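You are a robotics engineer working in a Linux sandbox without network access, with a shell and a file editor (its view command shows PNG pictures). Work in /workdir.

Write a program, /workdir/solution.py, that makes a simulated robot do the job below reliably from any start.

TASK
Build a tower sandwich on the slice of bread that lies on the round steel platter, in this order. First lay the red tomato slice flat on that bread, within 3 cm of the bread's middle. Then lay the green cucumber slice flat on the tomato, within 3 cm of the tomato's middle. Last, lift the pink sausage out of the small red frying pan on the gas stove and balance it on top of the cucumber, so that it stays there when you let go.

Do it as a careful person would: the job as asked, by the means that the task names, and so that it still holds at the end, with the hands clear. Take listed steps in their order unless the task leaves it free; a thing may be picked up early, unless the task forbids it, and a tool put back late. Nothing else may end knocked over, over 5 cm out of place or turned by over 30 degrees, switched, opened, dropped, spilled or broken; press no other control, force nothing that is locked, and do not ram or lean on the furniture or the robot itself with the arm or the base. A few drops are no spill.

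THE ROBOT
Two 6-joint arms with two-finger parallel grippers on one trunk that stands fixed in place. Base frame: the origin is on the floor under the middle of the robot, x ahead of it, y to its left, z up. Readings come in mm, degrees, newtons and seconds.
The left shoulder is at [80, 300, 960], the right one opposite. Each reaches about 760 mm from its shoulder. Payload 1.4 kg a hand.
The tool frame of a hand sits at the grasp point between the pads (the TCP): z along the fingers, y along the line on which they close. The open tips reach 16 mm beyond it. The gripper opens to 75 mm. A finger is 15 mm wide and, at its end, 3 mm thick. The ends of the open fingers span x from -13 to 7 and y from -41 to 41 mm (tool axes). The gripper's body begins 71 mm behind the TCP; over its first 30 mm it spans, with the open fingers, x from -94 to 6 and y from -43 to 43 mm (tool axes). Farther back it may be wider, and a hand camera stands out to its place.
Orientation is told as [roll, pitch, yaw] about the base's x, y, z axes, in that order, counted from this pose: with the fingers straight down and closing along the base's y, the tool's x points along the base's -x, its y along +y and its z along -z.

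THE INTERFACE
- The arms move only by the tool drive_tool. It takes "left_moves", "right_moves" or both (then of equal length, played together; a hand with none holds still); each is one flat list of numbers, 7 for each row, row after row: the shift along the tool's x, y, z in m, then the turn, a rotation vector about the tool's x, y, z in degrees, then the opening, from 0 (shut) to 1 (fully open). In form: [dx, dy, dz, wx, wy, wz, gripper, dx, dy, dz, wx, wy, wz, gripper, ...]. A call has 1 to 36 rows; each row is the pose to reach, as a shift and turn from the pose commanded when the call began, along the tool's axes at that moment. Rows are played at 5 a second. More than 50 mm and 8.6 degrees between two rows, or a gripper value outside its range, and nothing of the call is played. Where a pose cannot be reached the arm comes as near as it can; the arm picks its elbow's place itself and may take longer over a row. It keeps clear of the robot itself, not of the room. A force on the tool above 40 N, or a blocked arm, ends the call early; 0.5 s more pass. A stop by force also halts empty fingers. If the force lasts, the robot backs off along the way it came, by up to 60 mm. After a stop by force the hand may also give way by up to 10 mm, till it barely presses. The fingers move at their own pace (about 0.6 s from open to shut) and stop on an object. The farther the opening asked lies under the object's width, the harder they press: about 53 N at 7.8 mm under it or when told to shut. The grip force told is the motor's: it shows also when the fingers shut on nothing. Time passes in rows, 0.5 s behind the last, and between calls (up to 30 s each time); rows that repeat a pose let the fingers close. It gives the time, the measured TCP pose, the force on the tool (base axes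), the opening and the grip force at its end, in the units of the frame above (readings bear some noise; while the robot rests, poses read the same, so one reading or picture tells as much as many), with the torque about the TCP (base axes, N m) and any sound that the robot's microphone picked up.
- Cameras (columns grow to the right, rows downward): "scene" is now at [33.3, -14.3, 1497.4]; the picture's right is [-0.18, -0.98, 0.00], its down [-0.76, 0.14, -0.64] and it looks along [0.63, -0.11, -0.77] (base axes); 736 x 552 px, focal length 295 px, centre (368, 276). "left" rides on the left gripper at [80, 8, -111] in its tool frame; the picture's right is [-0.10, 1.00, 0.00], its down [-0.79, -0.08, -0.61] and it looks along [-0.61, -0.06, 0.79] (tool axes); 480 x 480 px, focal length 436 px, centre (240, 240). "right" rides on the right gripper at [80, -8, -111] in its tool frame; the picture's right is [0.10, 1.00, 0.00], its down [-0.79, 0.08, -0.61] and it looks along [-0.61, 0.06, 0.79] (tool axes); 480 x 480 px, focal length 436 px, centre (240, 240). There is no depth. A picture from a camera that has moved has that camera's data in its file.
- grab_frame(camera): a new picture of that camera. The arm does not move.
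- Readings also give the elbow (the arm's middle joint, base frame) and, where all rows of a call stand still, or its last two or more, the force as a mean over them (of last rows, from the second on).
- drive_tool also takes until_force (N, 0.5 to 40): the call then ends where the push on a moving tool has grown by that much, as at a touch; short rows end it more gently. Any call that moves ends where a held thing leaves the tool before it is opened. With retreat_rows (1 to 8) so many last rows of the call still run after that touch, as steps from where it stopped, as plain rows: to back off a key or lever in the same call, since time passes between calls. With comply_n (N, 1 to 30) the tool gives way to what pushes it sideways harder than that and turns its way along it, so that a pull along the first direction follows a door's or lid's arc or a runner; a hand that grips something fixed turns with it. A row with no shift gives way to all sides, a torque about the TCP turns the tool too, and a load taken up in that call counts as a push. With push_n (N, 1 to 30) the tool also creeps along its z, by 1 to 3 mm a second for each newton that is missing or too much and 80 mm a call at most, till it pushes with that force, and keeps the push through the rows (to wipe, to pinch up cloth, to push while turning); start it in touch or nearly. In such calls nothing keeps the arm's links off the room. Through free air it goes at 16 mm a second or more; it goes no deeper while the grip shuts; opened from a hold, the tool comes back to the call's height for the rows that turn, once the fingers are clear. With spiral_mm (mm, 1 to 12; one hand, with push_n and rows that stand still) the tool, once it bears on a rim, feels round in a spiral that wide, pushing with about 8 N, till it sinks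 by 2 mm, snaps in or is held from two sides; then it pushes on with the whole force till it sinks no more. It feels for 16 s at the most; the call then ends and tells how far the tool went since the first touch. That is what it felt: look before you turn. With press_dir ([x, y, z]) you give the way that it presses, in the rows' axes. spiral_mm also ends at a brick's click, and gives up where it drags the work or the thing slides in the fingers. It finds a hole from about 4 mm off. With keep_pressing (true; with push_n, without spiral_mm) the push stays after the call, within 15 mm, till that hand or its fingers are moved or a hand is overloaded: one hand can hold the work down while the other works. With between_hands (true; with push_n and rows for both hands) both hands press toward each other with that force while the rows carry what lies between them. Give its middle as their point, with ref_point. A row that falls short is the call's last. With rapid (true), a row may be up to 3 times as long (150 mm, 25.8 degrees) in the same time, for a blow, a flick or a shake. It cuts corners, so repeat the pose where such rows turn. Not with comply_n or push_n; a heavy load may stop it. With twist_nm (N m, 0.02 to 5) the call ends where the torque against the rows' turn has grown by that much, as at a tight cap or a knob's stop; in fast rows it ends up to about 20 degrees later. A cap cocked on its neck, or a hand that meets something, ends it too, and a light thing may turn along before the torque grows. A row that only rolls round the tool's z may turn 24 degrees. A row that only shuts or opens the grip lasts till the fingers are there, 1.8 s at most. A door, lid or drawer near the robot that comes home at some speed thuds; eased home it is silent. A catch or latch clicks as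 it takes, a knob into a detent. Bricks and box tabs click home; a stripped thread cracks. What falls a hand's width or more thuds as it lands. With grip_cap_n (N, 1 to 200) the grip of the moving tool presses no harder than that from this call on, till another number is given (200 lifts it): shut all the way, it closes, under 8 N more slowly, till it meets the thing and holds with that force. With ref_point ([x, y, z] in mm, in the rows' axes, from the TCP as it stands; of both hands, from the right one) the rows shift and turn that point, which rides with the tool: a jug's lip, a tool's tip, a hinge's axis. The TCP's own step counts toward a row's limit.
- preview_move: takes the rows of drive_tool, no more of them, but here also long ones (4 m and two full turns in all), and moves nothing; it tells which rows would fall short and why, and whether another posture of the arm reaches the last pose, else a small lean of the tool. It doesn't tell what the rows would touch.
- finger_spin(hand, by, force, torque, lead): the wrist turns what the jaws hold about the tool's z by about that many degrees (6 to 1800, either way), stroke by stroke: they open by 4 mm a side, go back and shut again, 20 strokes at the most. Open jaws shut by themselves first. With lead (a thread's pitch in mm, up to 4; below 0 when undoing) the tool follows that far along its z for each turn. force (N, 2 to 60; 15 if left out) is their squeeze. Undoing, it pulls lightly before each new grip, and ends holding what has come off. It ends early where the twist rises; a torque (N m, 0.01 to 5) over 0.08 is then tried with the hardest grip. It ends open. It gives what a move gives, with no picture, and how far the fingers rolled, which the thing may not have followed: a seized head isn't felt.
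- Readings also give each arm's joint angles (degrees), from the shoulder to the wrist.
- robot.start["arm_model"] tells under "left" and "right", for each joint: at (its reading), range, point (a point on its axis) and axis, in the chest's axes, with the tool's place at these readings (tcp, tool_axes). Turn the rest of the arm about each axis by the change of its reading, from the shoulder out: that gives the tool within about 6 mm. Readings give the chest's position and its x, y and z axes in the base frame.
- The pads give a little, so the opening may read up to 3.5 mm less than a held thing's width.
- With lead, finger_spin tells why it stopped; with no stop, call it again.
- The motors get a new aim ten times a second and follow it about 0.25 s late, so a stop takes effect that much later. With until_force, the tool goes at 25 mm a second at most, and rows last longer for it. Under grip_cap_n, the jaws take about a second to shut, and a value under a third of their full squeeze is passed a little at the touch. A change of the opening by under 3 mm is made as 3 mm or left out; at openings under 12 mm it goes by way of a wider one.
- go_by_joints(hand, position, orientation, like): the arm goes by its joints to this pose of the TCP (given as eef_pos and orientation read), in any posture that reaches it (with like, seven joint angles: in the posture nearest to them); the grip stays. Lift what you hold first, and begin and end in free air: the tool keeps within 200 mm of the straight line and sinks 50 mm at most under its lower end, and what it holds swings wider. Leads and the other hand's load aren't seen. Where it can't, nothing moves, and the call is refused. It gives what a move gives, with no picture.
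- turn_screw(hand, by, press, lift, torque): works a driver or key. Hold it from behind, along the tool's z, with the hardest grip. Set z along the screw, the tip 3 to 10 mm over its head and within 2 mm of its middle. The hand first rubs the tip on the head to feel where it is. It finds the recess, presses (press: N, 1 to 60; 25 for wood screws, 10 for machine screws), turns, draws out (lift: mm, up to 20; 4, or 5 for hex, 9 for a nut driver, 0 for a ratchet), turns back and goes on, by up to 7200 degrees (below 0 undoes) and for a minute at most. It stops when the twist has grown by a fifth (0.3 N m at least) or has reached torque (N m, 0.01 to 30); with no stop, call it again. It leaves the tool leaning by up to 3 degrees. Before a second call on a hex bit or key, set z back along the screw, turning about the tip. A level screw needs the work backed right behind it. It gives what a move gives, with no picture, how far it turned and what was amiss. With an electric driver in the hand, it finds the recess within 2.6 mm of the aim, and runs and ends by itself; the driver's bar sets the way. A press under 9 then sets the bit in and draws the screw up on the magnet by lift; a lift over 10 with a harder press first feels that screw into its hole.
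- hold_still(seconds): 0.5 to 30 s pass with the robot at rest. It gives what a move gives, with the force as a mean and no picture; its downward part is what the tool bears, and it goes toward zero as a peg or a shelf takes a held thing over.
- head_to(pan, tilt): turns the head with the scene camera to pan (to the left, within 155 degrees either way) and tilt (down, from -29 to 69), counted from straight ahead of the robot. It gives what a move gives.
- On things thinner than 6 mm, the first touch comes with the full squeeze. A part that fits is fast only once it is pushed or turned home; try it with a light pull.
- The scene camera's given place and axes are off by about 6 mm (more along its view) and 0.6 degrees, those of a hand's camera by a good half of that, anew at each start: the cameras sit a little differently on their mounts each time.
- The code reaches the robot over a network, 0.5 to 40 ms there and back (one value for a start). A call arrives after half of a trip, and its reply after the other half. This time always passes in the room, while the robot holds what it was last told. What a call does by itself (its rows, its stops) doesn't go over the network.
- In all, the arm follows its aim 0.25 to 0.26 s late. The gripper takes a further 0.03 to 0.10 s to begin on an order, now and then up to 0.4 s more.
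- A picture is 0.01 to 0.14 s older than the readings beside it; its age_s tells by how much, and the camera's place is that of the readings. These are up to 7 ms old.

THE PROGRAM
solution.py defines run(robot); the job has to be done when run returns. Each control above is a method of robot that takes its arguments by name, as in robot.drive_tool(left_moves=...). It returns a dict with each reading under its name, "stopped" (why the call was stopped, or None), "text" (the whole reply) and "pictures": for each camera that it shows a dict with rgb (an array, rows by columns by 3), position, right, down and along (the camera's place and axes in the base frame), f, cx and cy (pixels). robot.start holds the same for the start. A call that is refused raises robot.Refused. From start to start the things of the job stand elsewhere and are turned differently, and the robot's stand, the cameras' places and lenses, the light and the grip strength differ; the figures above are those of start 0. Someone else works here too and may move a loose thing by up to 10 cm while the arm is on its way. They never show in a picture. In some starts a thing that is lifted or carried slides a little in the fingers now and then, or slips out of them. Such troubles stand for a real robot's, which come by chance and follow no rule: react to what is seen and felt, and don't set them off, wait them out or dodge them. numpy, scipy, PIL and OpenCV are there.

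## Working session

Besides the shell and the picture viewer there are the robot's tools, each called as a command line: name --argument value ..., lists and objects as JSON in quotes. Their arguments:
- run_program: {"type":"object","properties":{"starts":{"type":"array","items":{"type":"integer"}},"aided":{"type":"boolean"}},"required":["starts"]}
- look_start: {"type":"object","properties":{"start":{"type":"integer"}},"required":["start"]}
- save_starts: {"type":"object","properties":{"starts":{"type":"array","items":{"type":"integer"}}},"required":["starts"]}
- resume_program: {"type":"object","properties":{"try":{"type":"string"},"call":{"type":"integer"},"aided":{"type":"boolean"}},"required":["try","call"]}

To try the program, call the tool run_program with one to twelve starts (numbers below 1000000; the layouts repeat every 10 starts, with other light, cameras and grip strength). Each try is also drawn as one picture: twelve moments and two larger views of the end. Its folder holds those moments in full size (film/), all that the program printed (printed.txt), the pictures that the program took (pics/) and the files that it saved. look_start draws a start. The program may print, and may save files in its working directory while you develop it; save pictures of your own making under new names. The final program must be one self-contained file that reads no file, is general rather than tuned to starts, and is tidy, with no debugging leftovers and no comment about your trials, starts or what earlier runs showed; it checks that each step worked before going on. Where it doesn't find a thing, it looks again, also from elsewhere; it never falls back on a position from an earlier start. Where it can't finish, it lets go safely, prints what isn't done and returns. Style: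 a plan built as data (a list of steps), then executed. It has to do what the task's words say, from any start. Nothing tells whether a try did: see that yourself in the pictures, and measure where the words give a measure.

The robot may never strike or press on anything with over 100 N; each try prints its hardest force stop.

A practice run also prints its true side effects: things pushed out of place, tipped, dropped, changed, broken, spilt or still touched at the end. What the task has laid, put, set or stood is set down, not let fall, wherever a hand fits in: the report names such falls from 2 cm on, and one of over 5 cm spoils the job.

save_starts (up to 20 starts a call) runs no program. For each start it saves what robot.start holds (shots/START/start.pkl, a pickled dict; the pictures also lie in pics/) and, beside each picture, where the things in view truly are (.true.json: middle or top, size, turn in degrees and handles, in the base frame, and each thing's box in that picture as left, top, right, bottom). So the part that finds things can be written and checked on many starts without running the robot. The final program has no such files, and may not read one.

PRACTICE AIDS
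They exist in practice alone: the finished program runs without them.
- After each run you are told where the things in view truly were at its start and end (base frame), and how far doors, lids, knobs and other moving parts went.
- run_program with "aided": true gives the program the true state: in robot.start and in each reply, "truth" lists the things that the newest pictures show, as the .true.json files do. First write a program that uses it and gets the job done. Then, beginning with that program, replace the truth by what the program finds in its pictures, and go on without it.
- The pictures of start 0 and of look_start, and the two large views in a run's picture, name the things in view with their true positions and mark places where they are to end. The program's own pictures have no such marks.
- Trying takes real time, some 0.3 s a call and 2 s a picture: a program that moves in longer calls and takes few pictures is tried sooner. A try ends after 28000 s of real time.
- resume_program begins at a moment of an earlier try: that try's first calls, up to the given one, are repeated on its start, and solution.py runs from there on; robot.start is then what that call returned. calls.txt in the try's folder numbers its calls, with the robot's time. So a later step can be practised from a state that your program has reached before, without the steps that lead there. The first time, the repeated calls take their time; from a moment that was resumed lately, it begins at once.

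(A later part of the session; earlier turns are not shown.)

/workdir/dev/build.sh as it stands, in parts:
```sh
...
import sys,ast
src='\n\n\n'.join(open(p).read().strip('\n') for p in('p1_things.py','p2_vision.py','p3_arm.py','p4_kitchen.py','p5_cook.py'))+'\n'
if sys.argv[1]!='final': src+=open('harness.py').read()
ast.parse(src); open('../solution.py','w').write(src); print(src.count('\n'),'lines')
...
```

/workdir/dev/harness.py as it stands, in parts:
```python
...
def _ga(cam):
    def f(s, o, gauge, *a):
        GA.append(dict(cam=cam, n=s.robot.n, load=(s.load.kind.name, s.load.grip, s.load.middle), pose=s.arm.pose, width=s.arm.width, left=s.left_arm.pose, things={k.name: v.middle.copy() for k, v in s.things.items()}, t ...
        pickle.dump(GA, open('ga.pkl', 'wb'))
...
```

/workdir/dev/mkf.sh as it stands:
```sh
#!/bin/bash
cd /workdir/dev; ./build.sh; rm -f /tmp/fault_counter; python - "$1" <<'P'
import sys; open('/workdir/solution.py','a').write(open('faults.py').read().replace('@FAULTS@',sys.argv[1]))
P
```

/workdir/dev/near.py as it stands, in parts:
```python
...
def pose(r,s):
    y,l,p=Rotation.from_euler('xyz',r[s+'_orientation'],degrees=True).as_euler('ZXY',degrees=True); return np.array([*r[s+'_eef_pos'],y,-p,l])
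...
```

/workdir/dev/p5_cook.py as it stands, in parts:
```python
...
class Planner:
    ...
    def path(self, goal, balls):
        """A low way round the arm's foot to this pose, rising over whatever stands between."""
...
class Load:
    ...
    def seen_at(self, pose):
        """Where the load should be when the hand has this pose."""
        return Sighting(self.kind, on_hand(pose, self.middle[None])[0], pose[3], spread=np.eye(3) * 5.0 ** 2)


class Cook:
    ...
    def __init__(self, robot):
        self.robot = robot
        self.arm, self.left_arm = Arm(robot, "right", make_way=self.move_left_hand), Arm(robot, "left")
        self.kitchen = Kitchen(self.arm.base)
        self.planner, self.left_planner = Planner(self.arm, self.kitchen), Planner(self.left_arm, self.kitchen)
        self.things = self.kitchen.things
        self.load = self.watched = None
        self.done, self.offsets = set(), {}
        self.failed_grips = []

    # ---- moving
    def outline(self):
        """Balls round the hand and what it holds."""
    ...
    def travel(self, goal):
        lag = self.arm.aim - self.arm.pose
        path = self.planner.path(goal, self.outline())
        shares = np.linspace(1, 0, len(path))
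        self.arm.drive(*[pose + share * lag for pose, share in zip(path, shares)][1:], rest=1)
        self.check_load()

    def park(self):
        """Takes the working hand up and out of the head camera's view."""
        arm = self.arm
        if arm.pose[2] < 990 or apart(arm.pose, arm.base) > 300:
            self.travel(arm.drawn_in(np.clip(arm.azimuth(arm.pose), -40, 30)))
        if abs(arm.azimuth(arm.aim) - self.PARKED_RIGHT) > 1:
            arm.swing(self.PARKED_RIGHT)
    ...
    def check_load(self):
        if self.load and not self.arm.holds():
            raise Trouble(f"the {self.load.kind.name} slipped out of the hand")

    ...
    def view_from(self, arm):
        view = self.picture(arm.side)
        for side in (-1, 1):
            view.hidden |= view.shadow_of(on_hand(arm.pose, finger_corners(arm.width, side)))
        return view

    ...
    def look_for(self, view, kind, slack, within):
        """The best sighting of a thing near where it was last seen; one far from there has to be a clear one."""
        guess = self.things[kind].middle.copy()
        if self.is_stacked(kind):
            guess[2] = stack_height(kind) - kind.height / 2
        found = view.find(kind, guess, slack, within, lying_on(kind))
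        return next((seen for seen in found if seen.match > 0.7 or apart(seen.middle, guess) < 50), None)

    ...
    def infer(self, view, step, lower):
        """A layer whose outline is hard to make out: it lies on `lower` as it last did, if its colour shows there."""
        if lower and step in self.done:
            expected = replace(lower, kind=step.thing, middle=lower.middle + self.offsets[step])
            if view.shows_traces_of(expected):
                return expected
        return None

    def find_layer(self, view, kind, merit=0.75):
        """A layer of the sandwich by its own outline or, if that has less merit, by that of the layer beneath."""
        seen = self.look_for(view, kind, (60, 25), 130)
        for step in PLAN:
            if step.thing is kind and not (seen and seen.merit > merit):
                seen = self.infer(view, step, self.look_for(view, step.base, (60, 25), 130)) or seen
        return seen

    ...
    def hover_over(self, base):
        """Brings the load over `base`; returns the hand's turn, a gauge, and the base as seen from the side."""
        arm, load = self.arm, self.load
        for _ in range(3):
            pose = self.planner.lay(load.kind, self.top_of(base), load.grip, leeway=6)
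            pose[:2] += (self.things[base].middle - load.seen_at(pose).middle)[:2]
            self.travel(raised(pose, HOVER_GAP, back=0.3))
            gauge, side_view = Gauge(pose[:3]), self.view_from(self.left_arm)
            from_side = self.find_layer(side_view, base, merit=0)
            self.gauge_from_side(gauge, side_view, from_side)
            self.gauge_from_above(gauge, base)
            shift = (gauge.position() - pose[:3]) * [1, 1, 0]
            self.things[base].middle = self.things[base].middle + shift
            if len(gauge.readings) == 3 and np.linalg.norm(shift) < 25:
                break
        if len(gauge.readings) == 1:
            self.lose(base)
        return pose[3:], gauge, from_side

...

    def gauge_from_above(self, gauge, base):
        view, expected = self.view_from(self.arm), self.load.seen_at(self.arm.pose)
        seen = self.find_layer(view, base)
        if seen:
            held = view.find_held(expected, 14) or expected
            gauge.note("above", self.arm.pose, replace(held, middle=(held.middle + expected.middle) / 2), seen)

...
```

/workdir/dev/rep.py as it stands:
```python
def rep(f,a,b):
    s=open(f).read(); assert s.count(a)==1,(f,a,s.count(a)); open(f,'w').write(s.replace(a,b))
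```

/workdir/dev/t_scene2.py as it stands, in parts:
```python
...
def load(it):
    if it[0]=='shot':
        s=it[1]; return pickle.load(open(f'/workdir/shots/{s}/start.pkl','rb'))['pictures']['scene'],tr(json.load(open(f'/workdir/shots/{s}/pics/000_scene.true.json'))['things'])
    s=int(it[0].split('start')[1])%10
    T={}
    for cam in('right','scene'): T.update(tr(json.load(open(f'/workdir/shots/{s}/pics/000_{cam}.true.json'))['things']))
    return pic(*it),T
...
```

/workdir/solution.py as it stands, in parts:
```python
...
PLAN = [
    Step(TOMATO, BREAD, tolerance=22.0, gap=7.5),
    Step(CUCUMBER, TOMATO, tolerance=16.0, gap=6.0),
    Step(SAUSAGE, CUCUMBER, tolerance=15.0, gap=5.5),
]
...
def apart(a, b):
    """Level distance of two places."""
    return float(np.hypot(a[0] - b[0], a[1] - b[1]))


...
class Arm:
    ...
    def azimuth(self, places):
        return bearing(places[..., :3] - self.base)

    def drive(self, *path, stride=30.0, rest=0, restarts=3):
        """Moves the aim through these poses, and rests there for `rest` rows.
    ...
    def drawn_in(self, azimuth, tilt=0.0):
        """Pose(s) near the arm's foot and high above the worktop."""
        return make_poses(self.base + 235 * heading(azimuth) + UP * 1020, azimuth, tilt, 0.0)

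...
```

```bash
cd /workdir; ls; ls tries | tail -15; d=$(ls -d tries/045_start471* 2>/dev/null || ls -d */045_start471*); echo $d; cat $d/printed.txt | head -30; grep -v "^  #" $d/debug.txt | head -80
```

```text
dev
pics
runs
sets
shots
solution.py
start0
view
runs/045_start471
FAULT 471 [('near', 275.0)] /workdir/runs/045_start471
Trouble with the tomato slice: the tomato slice is not in its place on the bread.
Trouble with the tomato slice: the fingers did not close on the tomato slice.
Trouble with the tomato slice: the arm has no clear way to its goal.
Trouble with the tomato slice: the arm has no clear way to its goal.
Trouble with the tomato slice: the arm has no clear way to its goal.
Trouble with the tomato slice: the arm has no clear way to its goal.
Trouble with the tomato slice: the arm has no clear way to its goal.
Trouble with the tomato slice: the arm has no clear way to its goal.
Trouble with the tomato slice: the arm has no clear way to its goal.
Trouble with the tomato slice: the arm has no clear way to its goal.
Trouble with the tomato slice: the arm has no clear way to its goal.
Trouble with the tomato slice: the arm has no clear way to its goal.
Trouble with the tomato slice: the arm has no clear way to its goal.
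Trouble with the tomato slice: the arm has no clear way to its goal.
Trouble with the tomato slice: the arm has no clear way to its goal.
Not done: the tomato slice does not lie on the bread.
Not done: the cucumber slice does not lie on the tomato slice.
Not done: the sausage does not lie on the cucumber slice.
#4 pic scene
recognise bread [465.3 -32.3 829. ] y-3 m1.00 err[-2.7 -5.3  5. ]
recognise tomato slice [ 438.1 -554.8  811.1] y2 m1.00 err[-13.9  -2.8   7.1]
recognise cucumber slice [ 417.9 -228.   810. ] y6 m1.00 err[-2.1 -8.  -7. ]
recognise sausage [ 732.3 -358.9  902.5] y139 m1.00 err[ -5.7 -10.9  -0.5]
recognise jug [ 433.6 -675.3  849.3] y-0 m1.00 err
PATH 32 zmax 1021.0
VIEW [ 376.2 -513.1  925.2  -34.    15.     0. ]
PATH 20 zmax 1020.0
#8 pic right
sight tomato slice [ 443.4 -548.4  807.9] y12 m1.00 err[-8.6  3.6  3.9]
GRIP [ 442.2 -544.5  821.1  -72.9   33.     0. ]
PATH 13 zmax 927.0
#10 pic right
sight tomato slice [ 451.7 -548.6  805.9] y-2 m0.92 err[-0.3  3.4  1.9]
GRIP [ 450.5 -544.7  819.1  -72.4   33.     0. ]
DOWN [ 450.7 -545.2  815.   -72.6   33.9    0.2] off [ 0.2 -0.5 -4.1] press 1.0 tip 797.7 {'tom': [452.0, -552.0, 804.0]}
PINCH tom True 52.6 1.2 moved [-1. -1.  0.]
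PATH 34 zmax 1028.0
#32 pic left
GAUGE tom side gap42 m0.6/1.0 this [-0.5 -3.8  1.8] all [-0.3 -3.7  1.9]
#33 pic right
GAUGE tom above gap42 m1.0/1.0 this [4.3 6.8 1.5] all [ 2.7 -1.1  3.1]
DOWN [470.5 -31.1 863.7 105.6  33.9  -0.1] off [ 1.   0.7 -0.1] press 0.0 tip 846.5 {'tom': [470.0, -24.0, 852.0], 'bre': [468.0, -27.0, 824.0]}
#40 pic left
GAUGE tom side gap18 m0.6/1.0 this [ 0.2 -3.6  0.4] all [ 3.  -1.8  1.7]
#41 pic right
GAUGE tom above gap18 m1.0/0.7 this [   7.5 -127.6   -3.1] all [-27.3 -17.7  -6.1]
DOWN [491.6 -54.8 855.4 105.5  33.7   0.6] off [-1.3  0.8  0.3] press 0.0 tip 837.9 {'tom': [489.0, -46.0, 844.0], 'bre': [468.0, -27.0, 824.0]}
#45 pic left
GAUGE tom side gap9 m0.7/1.0 this [ 2.4 -3.1  1.1] all [-24.8 -15.8  -6.2]
#46 pic right
GAUGE tom above gap9 m1.0/0.8 this [37.9 31.1 -2.9] all [15.3  2.4  7. ]
DOWN [464.5 -24.3 861.7 105.8  34.2   0.8] off [ 0.3 -2.6 -6.2] press 0.0 tip 844.1 {'tom': [463.0, -16.0, 850.0], 'bre': [468.0, -27.0, 824.0]}
#48 pic left
GAUGE tom side gap16 m0.7/1.0 this [ 1.1 -2.5  1.9] all [13.6  2.8  7.3]
#49 pic right
GAUGE tom above gap16 m1.0/0.7 this [  -3.9 -116.7   -0.9] all [-28.  -15.7  -6. ]
DOWN [492.4 -57.8 847.3 105.   34.1  -1.2] off [ 0.2  0.2 -0.4] press 0.0 tip 829.6 {'tom': [491.0, -49.0, 836.0], 'bre': [468.0, -27.0, 824.0]}
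VIEW [479.1 -67.5 895.3 105.1  20.    0. ]
PATH 6 zmax 895.0
#66 pic right
sight bread None
sight tomato slice [484.8 -53.5 836.4] y2 m1.00 err[-3.2 -2.5  1.4]
VIEW [485.7 -65.1 895.3 115.1  20.    0. ]
PATH 5 zmax 895.0
#68 pic right
sight bread [458.8 -31.4 831.3] y170 m0.78 err[-7.2 -3.4  7.3]
sight tomato slice [484.1 -55.1 836.2] y1 m1.00 err[-3.9 -4.1  1.2]
OFFSET tom 35 true 32 dz 11 m 1.0 0.8
INSPECT tomato slice False {'tom': [488.0, -51.0, 835.0], 'bre': [466.0, -28.0, 824.0]}
PATH 21 zmax 1020.0
#74 pic scene
recognise tomato slice [487.7 -56.7 834. ] y-2 m0.73 err[-0.3 -5.7 -1. ]
recognise cucumber slice [ 418. -228.  810.] y5 m1.00 err[-2. -8. -7.]
recognise sausage [ 732.  -358.1  902.5] y138 m1.00 err[ -6.  -10.1  -0.5]
recognise jug [ 434.6 -676.   849.4] y23 m0.89 err
VIEW [374.5 -88.2 922.3  34.   30.    0. ]
PATH 31 zmax 1021.0
#77 pic right
sight bread [471.9 -13.1 809.2] y138 m0.61 err[  5.9  14.9 -14.8]
sight tomato slice [492.2 -59.7 832.4] y-1 m0.51 err[ 4.2 -8.7 -2.6]
OFFSET tom 58 true 32 dz 11 m 0.5 0.6
INSPECT tomato slice False {'tom': [488.0, -51.0, 835.0], 'bre': [466.0, -28.0, 824.0]}
VIEW [467.5 -73.5 904.7  29.1  10.    0. ]
PATH 8 zmax 922.0
#80 pic right
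sight tomato slice [487.1 -58.1 843.2] y7 m1.00 err[-0.9 -7.1  8.2]
GRIP [483.5 -60.1 856.5  29.5  33.    0. ]
PATH 7 zmax 909.0
#82 pic right
sight tomato slice [484.4 -55.2 838.8] y-1 m1.00 err[-3.6 -4.2  3.8]
GRIP [480.8 -57.2 852.   30.   33.    0. ]
DOWN [479.8 -57.7 848.4  30.1  33.8   0. ] off [-1.  -0.5 -0.8] press 0.0 tip 831.2 {'tom': [488.0, -51.0, 835.0], 'bre': [466.0, -28.0, 824.0]}
PINCH tom False 47.5 0.4 moved [ 9.  7. -1.]
PATH 18 zmax 1020.0
#109 pic scene
recognise tomato slice [497.9 -50.4 834. ] y-3 m1.00 err[ 0.9 -6.4 -1. ]
recognise cucumber slice [ 417.8 -228.   810. ] y6 m1.00 err[-2.2 -8.  -7. ]
recognise sausage [ 732.  -358.2  902.5] y139 m1.00 err[ -6.  -10.2  -0.5]ls: cannot access 'tries': No such file or directory
```

```bash
cd /workdir; d=runs/045_start471; grep -v "^  #" $d/debug.txt | sed -n 80,125p; grep -n "^  #" $d/debug.txt | tail -8; sed -n 1,40p dev/tr2.py
```

```text
recognise sausage [ 732.  -358.2  902.5] y139 m1.00 err[ -6.  -10.2  -0.5]
recognise jug [ 435.  -676.6  849.4] y15 m0.92 err
VIEW [473.2 -64.4 906.3  29.7  10.    0. ]
PATH 35 zmax 1021.0
#113 pic right
sight tomato slice [495.3 -49.3 843.4] y1 m1.00 err[-1.7 -5.3  8.4]
GRIP [493.2 -55.2 855.9  69.9  42.    0. ]
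path TROUBLE the arm has no clear way to its goal
path TROUBLE the arm has no clear way to its goal
path TROUBLE the arm has no clear way to its goal
path TROUBLE the arm has no clear way to its goal
path TROUBLE the arm has no clear way to its goal
path TROUBLE the arm has no clear way to its goal
path TROUBLE the arm has no clear way to its goal
path TROUBLE the arm has no clear way to its goal
path TROUBLE the arm has no clear way to its goal
path TROUBLE the arm has no clear way to its goal
path TROUBLE the arm has no clear way to its goal
path TROUBLE the arm has no clear way to its goal
path TROUBLE the arm has no clear way to its goal
path TROUBLE the arm has no clear way to its goal
203:  #132 t185 at [474.3 -65.6 909.8  29.6  10.5   0. ] lag [ 1.1 -1.2  3.5] w 74.5 F [-3.0, -2.8, -1.6] 0.1
204:  #133 t186 at [474.3 -65.6 909.8  29.6  10.5   0. ] lag [ 1.1 -1.2  3.5] w 74.5 F [-3.2, -1.2, -0.6] 0.0
206:  #134 t188 at [474.3 -65.6 909.7  29.6  10.5   0. ] lag [ 1.1 -1.2  3.4] w 74.5 F [-2.9, -1.6, -0.7] 0.0
207:  #135 t189 at [474.3 -65.5 909.7  29.6  10.5   0.1] lag [ 1.1 -1.1  3.4] w 74.5 F [-2.6, -2.3, -0.9] 0.0
209:  #136 t190 at [474.3 -65.5 909.7  29.6  10.5   0.1] lag [ 1.1 -1.1  3.4] w 74.5 F [-1.3, -1.2, -0.4] 0.1
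210:  #137 t192 at [474.3 -65.5 909.7  29.6  10.5   0.1] lag [ 1.1 -1.1  3.4] w 74.5 F [-3.2, -2.1, -0.5] 0.0
212:  #138 t193 at [474.3 -65.5 909.6  29.6  10.5   0.1] lag [ 1.1 -1.1  3.3] w 74.5 F [-3.0, -1.2, -0.9] 0.0
213:  #139 t194 at [474.3 -65.5 909.6  29.6  10.5   0.1] lag [ 1.1 -1.1  3.3] w 74.5 F [-2.8, -1.1, -1.4] 0.0
import sys,pickle,numpy as np
L=pickle.load(open(f'/workdir/runs/{sys.argv[1]}/log.pkl','rb'))
for r in L[1:]:
    if any(int(a.split('-')[0])<=r['n']<=int(a.split('-')[-1]) for a in sys.argv[2:]):
        T=' '.join(f"{t['name'].split()[-1][:3]}{[int(x) for x in t['centre']]}"+''.join(f" {k}{t[k]}" for k in('tilt',) if t.get(k)) for t in r.get('truth') or [] if t['name'].split()[-1] in('tomato','cucumber','sausage','bread') and t['centre'][2]<990 and t['centre'][1]<200)
        print(r['n'],r['call'][:5],r.get('t'),r.get('right_eef_pos'),r.get('right_width'),r.get('right_gripper_force'),T.replace(', ',','))
```

```bash
cd /workdir/dev; python - <<'P'
from rep import rep
f='p5_cook.py'
rep(f,'''        self.load = self.watched = None
        self.done, self.offsets = set(), {}
''','''        self.load = self.watched = None
        self.trail = [self.arm.pose]
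        self.done, self.offsets = set(), {}
''')
rep(f,'''        path = self.planner.path(goal, self.outline())
        shares = np.linspace(1, 0, len(path))
        self.arm.drive(*[pose + share * lag for pose, share in zip(path, shares)][1:], rest=1)
        self.check_load()

    def park(self):
        """Takes the working hand up and out of the head camera's view."""
        arm = self.arm
        if arm.pose[2] < 990 or apart(arm.pose, arm.base) > 300:
            self.travel(arm.drawn_in(np.clip(arm.azimuth(arm.pose), -40, 30)))
''','''        self.trail = self.planner.path(goal, self.outline())
        shares = np.linspace(1, 0, len(self.trail))
        self.arm.drive(*[pose + share * lag for pose, share in zip(self.trail, shares)][1:], rest=1)
        self.check_load()

    def back_out(self):
        """Goes back the way that the hand last came."""
        reached = np.linalg.norm(self.trail - self.arm.pose, axis=1).argmin()
        self.arm.drive(*self.trail[reached::-1], rest=1)

    def park(self):
        """Takes the working hand up and out of the head camera's view."""
        arm = self.arm
        if arm.pose[2] < 990 or apart(arm.pose, arm.base) > 300:
            goal = arm.drawn_in(np.clip(arm.azimuth(arm.pose), -40, 30))
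            try:
                self.travel(goal)
            except Trouble:
                self.back_out()
                self.travel(goal)
''')
rep(f,'''    def find_layer(self, view, kind, merit=0.75):
        """A layer of the sandwich by its own outline or, if that has less merit, by that of the layer beneath."""
        seen = self.look_for(view, kind, (60, 25), 130)
        for step in PLAN:
            if step.thing is kind and not (seen and seen.merit > merit):
                seen = self.infer(view, step, self.look_for(view, step.base, (60, 25), 130)) or seen
''','''    def find_layer(self, view, kind, within=130, merit=0.75):
        """A layer of the sandwich by its own outline or, if that has less merit, by that of the layer beneath."""
        seen = self.look_for(view, kind, (60, 25), within)
        for step in PLAN:
            if step.thing is kind and not (seen and seen.merit > merit):
                seen = self.infer(view, step, self.look_for(view, step.base, (60, 25), within)) or seen
''')
rep(f,'''    def gauge_from_above(self, gauge, base):
        view, expected = self.view_from(self.arm), self.load.seen_at(self.arm.pose)
        seen = self.find_layer(view, base)
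''','''    def gauge_from_above(self, gauge, base, within):
        view, expected = self.view_from(self.arm), self.load.seen_at(self.arm.pose)
        seen = self.find_layer(view, base, within)
''')
rep(f,'''            self.gauge_from_above(gauge, base)
            shift =''','''            self.gauge_from_above(gauge, base, within=130)
            shift =''')
rep(f,'''            self.gauge_from_above(gauge, base)
            if np.linalg''','''            self.gauge_from_above(gauge, base, within=45)
            if np.linalg''')
rep('harness.py','def f(s, o, gauge, *a):','def f(s, o, gauge, *a, **k):')
P
./mkf.sh "{481:[('near',275.)],483:[('drop','cuc',0.6)],486:[('move','bre',(50,-60))],488:[('drop','sau',0.5)]}"; grep -n "def _wrap" -A8 ../solution.py | head -20
```

```text
1375 lines
1330:def _wrap(cls, name, show):
1331-    f = getattr(cls, name)
1332-    def g(self, *a, **k):
1333-        try: out = f(self, *a, **k)
1334-        except Trouble as e: dbg(name, 'TROUBLE', e); raise
1335-        show(self, out, *a, **k); return out
1336-    setattr(cls, name, g)
1337-def _seen(s): return None if s is None else f'{s.middle} y{s.yaw:.0f} m{s.match:.2f} err{s.middle - TRUTH[s.kind] if s.kind in TRUTH else ""}'
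1338-_wrap(Arm, 'drive', lambda s, o, *a, **k: s.side == 'right' and dbg(f'  #{s.robot.n} t{s.robot.last["t"]:.0f} at', s.pose, 'lag', (s.pose - s.aim)[:3], 'w', s.width, 'F', s.robot.last['right_ft_force'], s.robot.last['right_gripper_force']))
```

run_program --starts '[481,483,486,488,492,497]' --aided true

```text
start 481: the program ran to its end; ended at 442 s after 329 calls; force stops 0; side effects: none; picture: runs/046_start481/film.png
truly, at the start (base frame, mm): slice of tomato middle [452.0, -552.0, 804.0], turned 112.0 degrees; slice of bread middle [468.0, -27.0, 824.0]; slice of cucumber middle [420.0, -220.0, 817.0], turned 180.0 degrees; sausage middle [738.0, -348.0, 903.0]; chopping board middle [463.0, -88.0, 807.0], turned 180.0 degrees; steel platter middle [468.0, -25.0, 825.0], turned 180.0 degrees; right press dial middle [611.0, -115.0, 864.0], turned to 0.0 degrees (shut 0.0, open 240.0); left press dial middle [611.0, 150.0, 864.0], turned to 0.0 degrees (shut 0.0, open 240.0); red frying pan middle [651.0, -320.0, 920.0], turned 174.0 degrees; drip tray middle [629.0, 46.0, 915.0], turned 180.0 degrees; cartridge lever middle [605.0, -507.0, 828.0], slid to 30.0 (shut 0.0, open 30.0)
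truly, at the end (base frame, mm): slice of tomato middle [466.0, -22.0, 834.0], turned -87.0 degrees; slice of bread middle [468.0, -27.0, 824.0]; slice of cucumber middle [466.0, -23.0, 841.0], turned -24.0 degrees; sausage middle [464.0, -18.0, 855.0]; jug lid middle [452.0, -680.0, 980.0], turned 180.0 degrees; drink jug middle [452.0, -680.0, 883.0], turned 180.0 degrees
truly, parts that move: right press dial turns from 0 (shut) to 240 (open) degrees: 0 at the start, 0 to 0 on the way, 0 at the end; left press dial turns from 0 (shut) to 240 (open) degrees: 0 at the start, 0 to 0 on the way, 0 at the end; cartridge lever slides from 0 (shut) to 30 (open) mm: 30 at the start, 30 to 30 on the way, 30 at the end; left press lid turns from 0 (shut) to 42 (open) degrees: 17.5 at the start, 17.5 to 17.5 on the way, 17.5 at the end; stove knob turns from 0 (shut) to 150 (open) degrees: 0 at the start, 0 to 0 on the way, 0 at the end; griddle dial turns from 0 (shut) to 240 (open) degrees: 0 at the start, 0 to 0 on the way, 0 at the end; cartridge cover turns from 0 (shut) to 92 (open) degrees: -0 at the start, -0 to -0 on the way, -0 at the end; right press lid turns from 0 (shut) to 42 (open) degrees: 20.5 at the start, 20.5 to 20.5 on the way, 20.5 at the end
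FAULT 481 [('near', 275.0)] /workdir/runs/046_start481
Trouble with the tomato slice: the fingers did not close on the tomato slice.
Trouble with the tomato slice: the fingers did not close on the tomato slice.
Trouble with the tomato slice: the tomato slice slipped out of the hand.
Trouble with the tomato slice: the fingers did not close on the tomato slice.
The tomato slice lies on the bread.
The cucumber slice lies on the tomato slice.
The sausage lies on the cucumber slice.

start 483: the program ran to its end; ended at 285 s after 205 calls; force stops 0; side effects: none; picture: runs/046_start483/film.png
truly, at the start (base frame, mm): slice of tomato middle [360.0, -377.0, 804.0], turned 162.0 degrees; slice of bread middle [368.0, -27.0, 824.0]; slice of cucumber middle [320.0, -220.0, 817.0], turned 180.0 degrees; steel platter middle [368.0, -25.0, 825.0], turned 180.0 degrees; chopping board middle [363.0, -88.0, 807.0], turned 180.0 degrees; right press dial middle [511.0, -115.0, 864.0], turned to 0.0 degrees (shut 0.0, open 240.0); drip tray middle [529.0, 46.0, 915.0], turned 180.0 degrees; left press dial middle [511.0, 150.0, 864.0], turned to 0.0 degrees (shut 0.0, open 240.0); red frying pan middle [551.0, -320.0, 920.0], turned 174.0 degrees; cartridge lever middle [505.0, -507.0, 828.0], slid to 30.0 (shut 0.0, open 30.0); gas stove middle [651.0, -429.0, 844.0], turned 180.0 degrees; stove knob middle [504.0, -575.0, 846.0], turned to 0.0 degrees (shut 0.0, open 150.0); right press lid middle [720.0, -78.0, 1058.0], turned to 20.5 degrees (shut 0.0, open 42.0)
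truly, at the end (base frame, mm): slice of tomato middle [363.0, -23.0, 834.0], turned -88.0 degrees; slice of bread middle [367.0, -25.0, 824.0]; slice of cucumber middle [365.0, -24.0, 841.0], turned 120.0 degrees; sausage middle [358.0, -24.0, 855.0]; jug lid middle [352.0, -680.0, 980.0], turned 180.0 degrees; drink jug middle [352.0, -680.0, 883.0], turned 180.0 degrees; right counter drawer middle [404.0, 647.0, 676.0], slid to 0.0 (shut 0.0, open 380.0)
truly, parts that move: right press dial turns from 0 (shut) to 240 (open) degrees: 0 at the start, 0 to 0 on the way, 0 at the end; left press dial turns from 0 (shut) to 240 (open) degrees: 0 at the start, 0 to 0 on the way, 0 at the end; cartridge lever slides from 0 (shut) to 30 (open) mm: 30 at the start, 30 to 30 on the way, 30 at the end; stove knob turns from 0 (shut) to 150 (open) degrees: 0 at the start, 0 to 0 on the way, 0 at the end; right press lid turns from 0 (shut) to 42 (open) degrees: 20.5 at the start, 20.5 to 20.5 on the way, 20.5 at the end; right counter drawer slides from 0 (shut) to 380 (open) mm: 0 at the start, 0 to 0 on the way, 0 at the end; left press lid turns from 0 (shut) to 42 (open) degrees: 17.5 at the start, 17.5 to 17.5 on the way, 17.5 at the end; cartridge cover turns from 0 (shut) to 92 (open) degrees: -0 at the start, -0 to -0 on the way, -0 at the end
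FAULT 483 [('drop', 'cuc', 0.6)] /workdir/runs/046_start483
The tomato slice lies on the bread.
Trouble with the cucumber slice: fake: the held thing left the tool.
The cucumber slice lies on the tomato slice.
The sausage lies on the cucumber slice.

start 486: the program ran to its end; ended at 233 s after 160 calls; force stops 0; side effects: none; picture: runs/046_start486/film.png
truly, at the start (base frame, mm): slice of tomato middle [381.0, -441.0, 804.0], turned -97.0 degrees; slice of bread middle [418.0, 23.0, 824.0]; slice of cucumber middle [370.0, -170.0, 817.0], turned 180.0 degrees; sausage middle [688.0, -298.0, 903.0]; jug lid middle [402.0, -630.0, 980.0], turned 180.0 degrees; steel platter middle [418.0, 25.0, 825.0], turned 180.0 degrees; drink jug middle [402.0, -630.0, 883.0], turned 180.0 degrees; chopping board middle [413.0, -38.0, 807.0], turned 180.0 degrees; drip tray middle [579.0, 96.0, 915.0], turned 180.0 degrees; right press dial middle [561.0, -65.0, 864.0], turned to 0.0 degrees (shut 0.0, open 240.0); stove knob middle [554.0, -525.0, 846.0], turned to 0.0 degrees (shut 0.0, open 150.0); griddle dial middle [503.0, -745.0, 925.0], turned to 0.0 degrees (shut 0.0, open 240.0); cartridge lever middle [555.0, -457.0, 828.0], slid to 30.0 (shut 0.0, open 30.0); steel dish middle [407.0, -805.0, 825.0], turned -160.0 degrees; milk pan middle [535.0, -710.0, 1077.0], turned -176.0 degrees; steel dish middle [408.0, -805.0, 816.0], turned 180.0 degrees
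truly, at the end (base frame, mm): slice of tomato middle [419.0, 21.0, 834.0], turned -86.0 degrees; slice of bread middle [418.0, 23.0, 824.0]; slice of cucumber middle [417.0, 20.0, 841.0], turned -178.0 degrees; sausage middle [418.0, 19.0, 854.0]; jug lid middle [402.0, -630.0, 980.0], turned 180.0 degrees; drink jug middle [402.0, -630.0, 883.0], turned 180.0 degrees
truly, parts that move: right press dial turns from 0 (shut) to 240 (open) degrees: 0 at the start, 0 to 0 on the way, 0 at the end; stove knob turns from 0 (shut) to 150 (open) degrees: 0 at the start, 0 to 0 on the way, 0 at the end; griddle dial turns from 0 (shut) to 240 (open) degrees: 0 at the start, 0 to 0 on the way, 0 at the end; cartridge lever slides from 0 (shut) to 30 (open) mm: 30 at the start, 30 to 30 on the way, 30 at the end; left press dial turns from 0 (shut) to 240 (open) degrees: 0 at the start, 0 to 0 on the way, 0 at the end; left press lid turns from 0 (shut) to 42 (open) degrees: 17.5 at the start, 17.5 to 17.5 on the way, 17.5 at the end; right press lid turns from 0 (shut) to 42 (open) degrees: 20.5 at the start, 20.5 to 20.5 on the way, 20.5 at the end; cartridge cover turns from 0 (shut) to 92 (open) degrees: -0 at the start, -0 to -0 on the way, -0 at the end
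FAULT 486 [('move', 'bre', (50, -60))] /workdir/runs/046_start486
The tomato slice lies on the bread.
The cucumber slice lies on the tomato slice.
The sausage lies on the cucumber slice.

start 488: the program ran to its end; ended at 272 s after 200 calls; force stops 0; side effects: none; picture: runs/046_start488/film.png
truly, at the start (base frame, mm): slice of tomato middle [224.0, -364.0, 804.0], turned 73.0 degrees; slice of bread middle [318.0, 23.0, 824.0]; slice of cucumber middle [270.0, -170.0, 817.0], turned 180.0 degrees; sausage middle [588.0, -298.0, 903.0]; left press dial middle [461.0, 200.0, 864.0], turned to 0.0 degrees (shut 0.0, open 240.0); chopping board middle [313.0, -38.0, 807.0], turned 180.0 degrees; right press dial middle [461.0, -65.0, 864.0], turned to 0.0 degrees (shut 0.0, open 240.0); drip tray middle [479.0, 96.0, 915.0], turned 180.0 degrees; steel platter middle [318.0, 25.0, 825.0], turned 180.0 degrees; slice of bread middle [568.0, 163.0, 1004.0]; slice of bread middle [569.0, 164.0, 991.0]; slice of bread middle [569.0, 163.0, 979.0]; slice of bread middle [570.0, 163.0, 966.0]; red frying pan middle [501.0, -270.0, 920.0], turned 174.0 degrees; cartridge lever middle [455.0, -457.0, 828.0], slid to 30.0 (shut 0.0, open 30.0); left press lid middle [667.0, 216.0, 1051.0], turned to 17.5 degrees (shut 0.0, open 42.0)
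truly, at the end (base frame, mm): slice of tomato middle [318.0, 23.0, 834.0], turned 126.0 degrees; slice of bread middle [318.0, 23.0, 824.0]; slice of cucumber middle [317.0, 25.0, 841.0], turned 159.0 degrees; sausage middle [313.0, 28.0, 855.0]; jug lid middle [302.0, -630.0, 980.0], turned 180.0 degrees; drink jug middle [302.0, -630.0, 883.0], turned 180.0 degrees; griddle dial middle [403.0, -745.0, 925.0], turned to 0.0 degrees (shut 0.0, open 240.0); stove knob middle [454.0, -525.0, 846.0], turned to 0.0 degrees (shut 0.0, open 150.0); steel dish middle [307.0, -805.0, 825.0], turned -160.0 degrees; steel dish middle [308.0, -805.0, 816.0], turned 180.0 degrees; cartridge lever middle [455.0, -457.0, 828.0], slid to 30.0 (shut 0.0, open 30.0); slice of bread middle [512.0, 587.0, 810.0]; milk pan middle [435.0, -710.0, 1077.0], turned -176.0 degrees; right counter drawer middle [354.0, 697.0, 676.0], slid to 0.0 (shut 0.0, open 380.0)
truly, parts that move: left press dial turns from 0 (shut) to 240 (open) degrees: 0 at the start, 0 to 0 on the way, 0 at the end; right press dial turns from 0 (shut) to 240 (open) degrees: 0 at the start, 0 to 0 on the way, 0 at the end; cartridge lever slides from 0 (shut) to 30 (open) mm: 30 at the start, 30 to 30 on the way, 30 at the end; left press lid turns from 0 (shut) to 42 (open) degrees: 17.5 at the start, 17.5 to 17.5 on the way, 17.5 at the end; stove knob turns from 0 (shut) to 150 (open) degrees: 0 at the start, 0 to 0 on the way, 0 at the end; right press lid turns from 0 (shut) to 42 (open) degrees: 20.5 at the start, 20.5 to 20.5 on the way, 20.5 at the end; griddle dial turns from 0 (shut) to 240 (open) degrees: 0 at the start, 0 to 0 on the way, 0 at the end; right counter drawer slides from 0 (shut) to 380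 (open) mm: 0 at the start, 0 to 0 on the way, 0 at the end
FAULT 488 [('drop', 'sau', 0.5)] /workdir/runs/046_start488
The tomato slice lies on the bread.
The cucumber slice lies on the tomato slice.
Trouble with the sausage: fake: the held thing left the tool.
The sausage lies on the cucumber slice.

start 492: the program ran to its end; ended at 215 s after 155 calls; force stops 0; side effects: none; picture: runs/046_start492/film.png
truly, at the start (base frame, mm): slice of tomato middle [363.0, -488.0, 804.0], turned 42.0 degrees; slice of bread middle [368.0, -27.0, 824.0]; slice of cucumber middle [320.0, -220.0, 817.0], turned 180.0 degrees; sausage middle [638.0, -348.0, 903.0]; chopping board middle [363.0, -88.0, 807.0], turned 180.0 degrees; right press dial middle [511.0, -115.0, 864.0], turned to 0.0 degrees (shut 0.0, open 240.0); left press dial middle [511.0, 150.0, 864.0], turned to 0.0 degrees (shut 0.0, open 240.0); red frying pan middle [551.0, -320.0, 920.0], turned 174.0 degrees; steel platter middle [368.0, -25.0, 825.0], turned 180.0 degrees; drip tray middle [529.0, 46.0, 915.0], turned 180.0 degrees; slice of bread middle [618.0, 113.0, 1004.0]; slice of bread middle [619.0, 114.0, 991.0]; slice of bread middle [619.0, 113.0, 979.0]; slice of bread middle [619.0, 113.0, 966.0]; gas stove middle [651.0, -429.0, 844.0], turned 180.0 degrees; stove knob middle [504.0, -575.0, 846.0], turned to 0.0 degrees (shut 0.0, open 150.0)
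truly, at the end (base frame, mm): slice of tomato middle [370.0, -26.0, 834.0], turned 116.0 degrees; slice of bread middle [368.0, -27.0, 824.0]; slice of cucumber middle [373.0, -23.0, 841.0], turned 136.0 degrees; sausage middle [369.0, -25.0, 854.0]; jug lid middle [352.0, -680.0, 980.0], turned 180.0 degrees; drink jug middle [352.0, -680.0, 883.0], turned 180.0 degrees; right counter drawer middle [404.0, 647.0, 676.0], slid to 0.0 (shut 0.0, open 380.0)
truly, parts that move: right press dial turns from 0 (shut) to 240 (open) degrees: 0 at the start, 0 to 0 on the way, 0 at the end; left press dial turns from 0 (shut) to 240 (open) degrees: 0 at the start, 0 to 0 on the way, 0 at the end; stove knob turns from 0 (shut) to 150 (open) degrees: 0 at the start, 0 to 0 on the way, 0 at the end; right press lid turns from 0 (shut) to 42 (open) degrees: 20.5 at the start, 20.5 to 20.5 on the way, 20.5 at the end; right counter drawer slides from 0 (shut) to 380 (open) mm: 0 at the start, 0 to 0 on the way, 0 at the end; left press lid turns from 0 (shut) to 42 (open) degrees: 17.5 at the start, 17.5 to 17.5 on the way, 17.5 at the end; cartridge lever slides from 0 (shut) to 30 (open) mm: 30 at the start, 30 to 30 on the way, 30 at the end; cartridge cover turns from 0 (shut) to 92 (open) degrees: -0 at the start, -0 to -0 on the way, -0 at the end
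FAULT 492 [] /workdir/runs/046_start492
The tomato slice lies on the bread.
The cucumber slice lies on the tomato slice.
The sausage lies on the cucumber slice.

start 497: the program ran to its end; ended at 278 s after 192 calls; force stops 0; side effects: none; picture: runs/046_start497/film.png
truly, at the start (base frame, mm): slice of tomato middle [473.0, -439.0, 804.0], turned 19.0 degrees; slice of bread middle [418.0, 23.0, 824.0]; slice of cucumber middle [370.0, -170.0, 817.0], turned 180.0 degrees; sausage middle [688.0, -298.0, 903.0]; jug lid middle [402.0, -630.0, 980.0], turned 180.0 degrees; steel platter middle [418.0, 25.0, 825.0], turned 180.0 degrees; chopping board middle [413.0, -38.0, 807.0], turned 180.0 degrees; drink jug middle [402.0, -630.0, 883.0], turned 180.0 degrees; drip tray middle [579.0, 96.0, 915.0], turned 180.0 degrees; right press dial middle [561.0, -65.0, 864.0], turned to 0.0 degrees (shut 0.0, open 240.0); stove knob middle [554.0, -525.0, 846.0], turned to 0.0 degrees (shut 0.0, open 150.0); cartridge lever middle [555.0, -457.0, 828.0], slid to 30.0 (shut 0.0, open 30.0); griddle dial middle [503.0, -745.0, 925.0], turned to 0.0 degrees (shut 0.0, open 240.0); milk pan middle [535.0, -710.0, 1077.0], turned -176.0 degrees; slice of bread middle [668.0, 163.0, 1004.0]; steel dish middle [407.0, -805.0, 825.0], turned -160.0 degrees
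truly, at the end (base frame, mm): slice of tomato middle [418.0, 23.0, 834.0], turned 64.0 degrees; slice of bread middle [419.0, 24.0, 824.0]; slice of cucumber middle [418.0, 23.0, 841.0], turned 179.0 degrees; sausage middle [415.0, 23.0, 855.0]; jug lid middle [402.0, -630.0, 980.0], turned 180.0 degrees; drink jug middle [402.0, -630.0, 883.0], turned 180.0 degrees
truly, parts that move: right press dial turns from 0 (shut) to 240 (open) degrees: 0 at the start, 0 to 0 on the way, 0 at the end; stove knob turns from 0 (shut) to 150 (open) degrees: 0 at the start, 0 to 0 on the way, 0 at the end; cartridge lever slides from 0 (shut) to 30 (open) mm: 30 at the start, 30 to 30 on the way, 30 at the end; griddle dial turns from 0 (shut) to 240 (open) degrees: 0 at the start, 0 to 0 on the way, 0 at the end; left press dial turns from 0 (shut) to 240 (open) degrees: 0 at the start, 0 to 0 on the way, 0 at the end; left press lid turns from 0 (shut) to 42 (open) degrees: 17.5 at the start, 17.5 to 17.5 on the way, 17.5 at the end; cartridge cover turns from 0 (shut) to 92 (open) degrees: -0 at the start, -0 to -0 on the way, -0 at the end; right press lid turns from 0 (shut) to 42 (open) degrees: 20.5 at the start, 20.5 to 20.5 on the way, 20.5 at the end
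FAULT 497 [] /workdir/runs/046_start497
Trouble with the tomato slice: the tomato slice slipped out of the hand.
The tomato slice lies on the bread.
The cucumber slice lies on the tomato slice.
The sausage lies on the cucumber slice.
```

```bash
cd /workdir; for s in 481 497; do echo == $s; grep -v "^  #" runs/046_start$s/debug.txt | grep -v "recognise [bcsj]\|PATH\|pic\|VIEW" | head -52 | cut -c1-200; done
```

```text
== 481
recognise tomato slice [ 436.9 -540.6  811.1] y2 m1.00 err[-15.1  11.4   7.1]
sight tomato slice [ 442.5 -546.6  804.3] y-1 m1.00 err[-9.5  5.4  0.3]
GRIP [ 441.3 -542.7  817.6  -72.8   33.     0. ]
sight tomato slice [ 447.6 -542.4  805.5] y-9 m0.89 err[-4.4  9.6  1.5]
GRIP [ 446.3 -538.5  818.7  -72.    33.     0. ]
DOWN [ 447.  -539.1  814.9  -72.6   34.5   -0.2] off [ 0.7 -0.6 -3.8] press 1.0 tip 797.6 {'tom': [452.0, -552.0, 804.0]}
PINCH tom False 47.2 0.1 moved [  6. -24.   0.]
recognise tomato slice [ 441.6 -563.8  811.1] y2 m1.00 err[-16.4  12.2   7.1]
sight tomato slice [ 446.9 -573.9  806.8] y-1 m1.00 err[-11.1   2.1   2.8]
GRIP [ 449.6 -568.2  819.4 -115.3   42.     0. ]
sight tomato slice [ 462.3 -566.5  810.5] y8 m0.81 err[4.3 9.5 6.5]
GRIP [ 464.8 -560.8  823.1 -113.5   42.     0. ]
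DOWN [ 464.9 -561.6  818.9 -113.    42.6    0.7] off [ 0.1 -0.8 -4.2] press 1.0 tip 801.9 {'tom': [458.0, -576.0, 804.0]}
PINCH tom False 47.2 0.0 moved [ -9. -13.   0.]
recognise tomato slice [ 432.9 -575.7  811.1] y1 m1.00 err[-16.1  13.3   7.1]
sight tomato slice [ 437.  -580.4  804.9] y-19 m1.00 err[-12.    8.6   0.9]
GRIP [ 435.5 -574.3  817.4  -76.6   42.     0. ]
sight tomato slice [ 443.3 -572.3  805. ] y-18 m0.89 err[-5.7 16.7  1. ]
GRIP [ 441.7 -566.3  817.6  -75.4   42.     0. ]
DOWN [ 441.2 -567.3  813.7  -76.3   43.2   -0.2] off [-0.5 -1.  -3.9] press 1.0 tip 797.1 {'tom': [449.0, -589.0, 804.0]}
PINCH tom True 51.1 0.6 moved [ -1. -12.   0.]
recognise tomato slice [ 430.8 -586.3  811.1] y-3 m1.00 err[-17.2  14.7   7.1]
sight tomato slice [ 432.8 -589.7  806.3] y-1 m0.97 err[-15.2  11.3   2.3]
GRIP [ 432.5 -582.7  818.6  -87.8   45.     0. ]
sight tomato slice [ 442.2 -582.6  811.1] y30 m0.61 err[-5.8 18.4  7.1]
GRIP [ 441.8 -575.5  823.3  -86.5   45.     0. ]
DOWN [ 442.  -575.8  814.9  -86.4   46.5    0.1] off [ 0.2 -0.3 -8.4] press 1.0 tip 798.8 {'tom': [448.0, -601.0, 804.0]}
PINCH tom False 47.9 0.0 moved [-6. -8.  0.]
recognise tomato slice None
sight tomato slice [ 426.4 -601.   812.8] y-4 m1.00 err[-15.6   8.    8.8]
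GRIP [ 426.3 -593.9  825.1  -89.4   45.     0. ]
sight tomato slice [ 435.  -602.5  811.1] y-3 m1.00 err[-7.   6.5  7.1]
GRIP [ 434.9 -595.4  823.4  -88.9   45.     0. ]
DOWN [ 435.2 -595.5  814.7  -88.9   46.2   -0.3] off [ 0.3 -0.1 -8.7] press 1.0 tip 798.4 {'tom': [442.0, -609.0, 804.0]}
#195 !! stopped in row 3 (right hand): the held thing left the tool; the commanded pose is now the measured one []
PINCH tom True 53.2 1.6 moved [-10.  -4.   0.]
GAUGE tom side gap44 m0.7/1.0 this [3.6 0.6 3. ] all [5.8 2.1 4.3]
GAUGE tom above gap44 m0.5/0.6 this [7.3 3.8 2.2] all [6.1 2.8 3.9]
DOWN [465.2 -35.7 860.5  82.2  45.9  -0.9] off [0.1 0.4 0.4] press 0.0 tip 843.9 {'tom': [466.0, -19.0, 854.0], 'bre': [468.0, -27.0, 824.0]}
GAUGE tom side gap20 m0.7/1.0 this [5.4 2.  3.8] all [7.  3.3 4.4]
GAUGE tom above gap20 m0.5/1.0 this [ 7.1 -1.9  3.9] all [ 5.  -0.2  3.9]
DOWN [466.7 -39.5 851.6  82.4  45.7  -0.4] off [-1.4 -0.7 -0.8] press 0.0 tip 835.2 {'tom': [466.0, -22.0, 845.0], 'bre': [468.0, -27.0, 824.0]}
sight bread [468.8 -32.2 828.6] y-2 m0.94 err[ 0.8 -5.2  4.6]
sight tomato slice [467.3 -26.1 833.1] y-2 m1.00 err[ 1.3 -4.1 -1.9]
OFFSET tom 6 true 5 dz 11 m 1.0 0.9
INSPECT tomato slice True {'tom': [466.0, -22.0, 835.0], 'bre': [468.0, -27.0, 824.0]}
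sight cucumber slice [ 420.2 -227.7  815.1] y-4 m1.00 err[ 0.2 -7.7 -1.9]
GRIP [ 417.5 -224.6  829.3  -48.7   33.     0. ]
sight cucumber slice [ 423.5 -223.8  817.7] y3 m1.00 err[ 3.5 -3.8  0.7]
GRIP [ 420.8 -220.7  831.9  -48.2   33.     0. ]
DOWN [ 420.7 -221.1  830.9  -48.3   33.3    0.3] off [-0.1 -0.4 -1. ] press 1.0 tip 813.5 {'cuc': [420.0, -220.0, 817.0]}
#245 !! stopped in row 3 (right hand): the held thing left the tool; the commanded pose is now the measured one []
== 497
recognise tomato slice [ 464.7 -441.5  811.1] y-3 m1.00 err[-8.3 -2.5  7.1]
sight tomato slice [ 472.1 -438.5  809.2] y1 m1.00 err[-0.9  0.5  5.2]
GRIP [ 469.7 -438.5  822.7    1.4   21.     0. ]
sight tomato slice [ 472.4 -442.8  808.5] y-2 m1.00 err[-0.6 -3.8  4.5]
GRIP [ 469.9 -442.8  821.9    0.9   21.     0. ]
DOWN [ 470.4 -443.   820.2    0.9   22.3   -0.6] off [ 0.5 -0.2 -1.7] press 1.0 tip 802.3 {'tom': [473.0, -439.0, 804.0]}
PINCH tom True 51.1 2.2 moved [ 0. -2.  0.]
recognise tomato slice [ 453.9 -437.3  811. ] y-3 m1.00 err[-8.1 -2.3  7. ]
sight tomato slice [ 462.2 -435.   807.7] y1 m1.00 err[0.2 0.  3.7]
GRIP [ 460.5 -435.   821.     1.4   15.     0. ]
sight tomato slice [ 462.7 -437.3  805.7] y-0 m1.00 err[ 0.7 -2.3  1.7]
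GRIP [ 461.  -437.4  819.     1.2   15.     0. ]
DOWN [ 461.3 -436.9  819.2    1.4   15.3   -0.1] off [0.3 0.5 0.2] press 1.0 tip 801.9 {'tom': [462.0, -435.0, 804.0]}
PINCH tom True 54.4 0.8 moved [0. 0. 0.]
GAUGE tom side gap30 m0.4/1.0 this [-6.3 -8.2 -3.8] all [ -7.4 -11.4  -5.6]
GAUGE tom above gap30 m0.7/1.0 this [1.5 0.5 0.1] all [-2.   0.3  1.3]
DOWN [414.9  28.  871.5  41.4  14.9  -0.5] off [0.4 0.3 0.4] press 0.0 tip 854.0 {'tom': [417.0, 22.0, 850.0], 'bre': [418.0, 23.0, 824.0]}
GAUGE tom side gap16 m0.4/1.0 this [-3.8 -8.7 -5.1] all [-0.6 -0.3 -0.4]
GAUGE tom above gap16 m0.7/0.9 this [ 3.   1.5 -1.6] all [-0.   1.   0.1]
DOWN [414.8  29.  859.4  41.2  14.9  -0.7] off [-0.4 -0.8 -4.2] press 0.0 tip 841.8 {'tom': [417.0, 22.0, 838.0], 'bre': [418.0, 23.0, 824.0]}
sight bread [417.5  33.3 834.3] y2 m0.97 err[-1.5  9.3 10.3]
sight tomato slice [417.6  33.5 838.8] y0 m1.00 err[-0.4 10.5  3.8]
OFFSET tom 0 true 1 dz 11 m 1.0 1.0
INSPECT tomato slice True {'tom': [418.0, 23.0, 835.0], 'bre': [419.0, 24.0, 824.0]}
sight cucumber slice [ 370.7 -161.6  819.7] y-3 m1.00 err[0.7 8.4 2.7]
GRIP [ 369.7 -162.6  833.8   44.    12.     0. ]
sight cucumber slice [ 370.5 -164.3  820.3] y3 m1.00 err[0.5 5.7 3.3]
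GRIP [ 369.5 -165.2  834.4   43.6   12.     0. ]
DOWN [ 369.4 -165.7  832.4   43.8   12.6   -0.3] off [-0.1 -0.5 -2. ] press 1.0 tip 815.1 {'cuc': [370.0, -170.0, 817.0]}
#118 !! stopped in row 3 (right hand): the held thing left the tool; the commanded pose is now the measured one []
PINCH cuc True 39.2 5.4 moved [0. 0. 0.]
GAUGE cuc side gap33 m0.3/0.9 this [ -6.  -11.2  -4.5] all [-4.  -5.8 -2. ]
GAUGE cuc above gap33 m0.8/1.0 this [ 3.   0.7 -2.1] all [-0.8  0.6  1.5]
OFFSET tom 2 true 1 dz 11 m 1.0 0.9
DOWN [414.3  29.2 877.3  42.7  12.5  -0.7] off [-0.1  0.4  0.1] press 0.0 tip 859.9 {'tom': [418.0, 23.0, 835.0], 'bre': [419.0, 24.0, 824.0], 'cuc': [416.0, 23.0, 859.0]}
GAUGE cuc side gap17 m0.3/0.9 this [-5.2 -9.7 -6.7] all [-0.4  1.4 -0.4]
GAUGE cuc above gap17 m0.8/0.9 this [ 1.9  1.4 -2.3] all [-0.5  1.5 -0.4]
DOWN [415.6  29.7 865.6  42.8  12.7  -0.8] off [ 0.7 -0.2 -0.3] press 0.0 tip 848.2 {'tom': [418.0, 23.0, 835.0], 'bre': [419.0, 24.0, 824.0], 'cuc': [418.0, 23.0, 847.0]}
sight bread [416.9  32.8 835.8] y2 m0.97 err[-2.1  8.8 11.8]
sight tomato slice [418.   33.8 837.9] y1 m0.97 err[-0.  10.8  2.9]
OFFSET tom 1 true 1 dz 11 m 1.0 1.0
sight cucumber slice [416.9  32.9 846.1] y2 m1.00 err[-1.1  9.9  4.1]
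OFFSET cuc 0 true 0 dz 7 m 1.0 1.0
INSPECT cucumber slice True {'tom': [418.0, 23.0, 835.0], 'bre': [419.0, 24.0, 824.0], 'cuc': [418.0, 23.0, 842.0]}
PAN [-8.  20.  22.5]
sight sausage [ 683.5 -295.9  912.6] y145 m1.00 err[-4.5  2.1  9.6]
GRIP [ 680.3 -295.   917.7  -39.9   45.     8. ]
PAN [-8.  20.  22.7]
sight sausage [ 685.9 -293.4  912.1] y145 m1.00 err[-2.1  4.6  9.1]
GRIP [ 682.6 -292.5  917.5  -40.4   45.     8. ]
DOWN [ 683.6 -293.5  919.2  -40.6   45.6    7.9] off [ 1.  -1.   1.7] press 1.0 tip 899.6 {'sau': [688.0, -298.0, 903.0]}
PINCH sau True 14.4 2.2 moved [2. 1. 1.]
```

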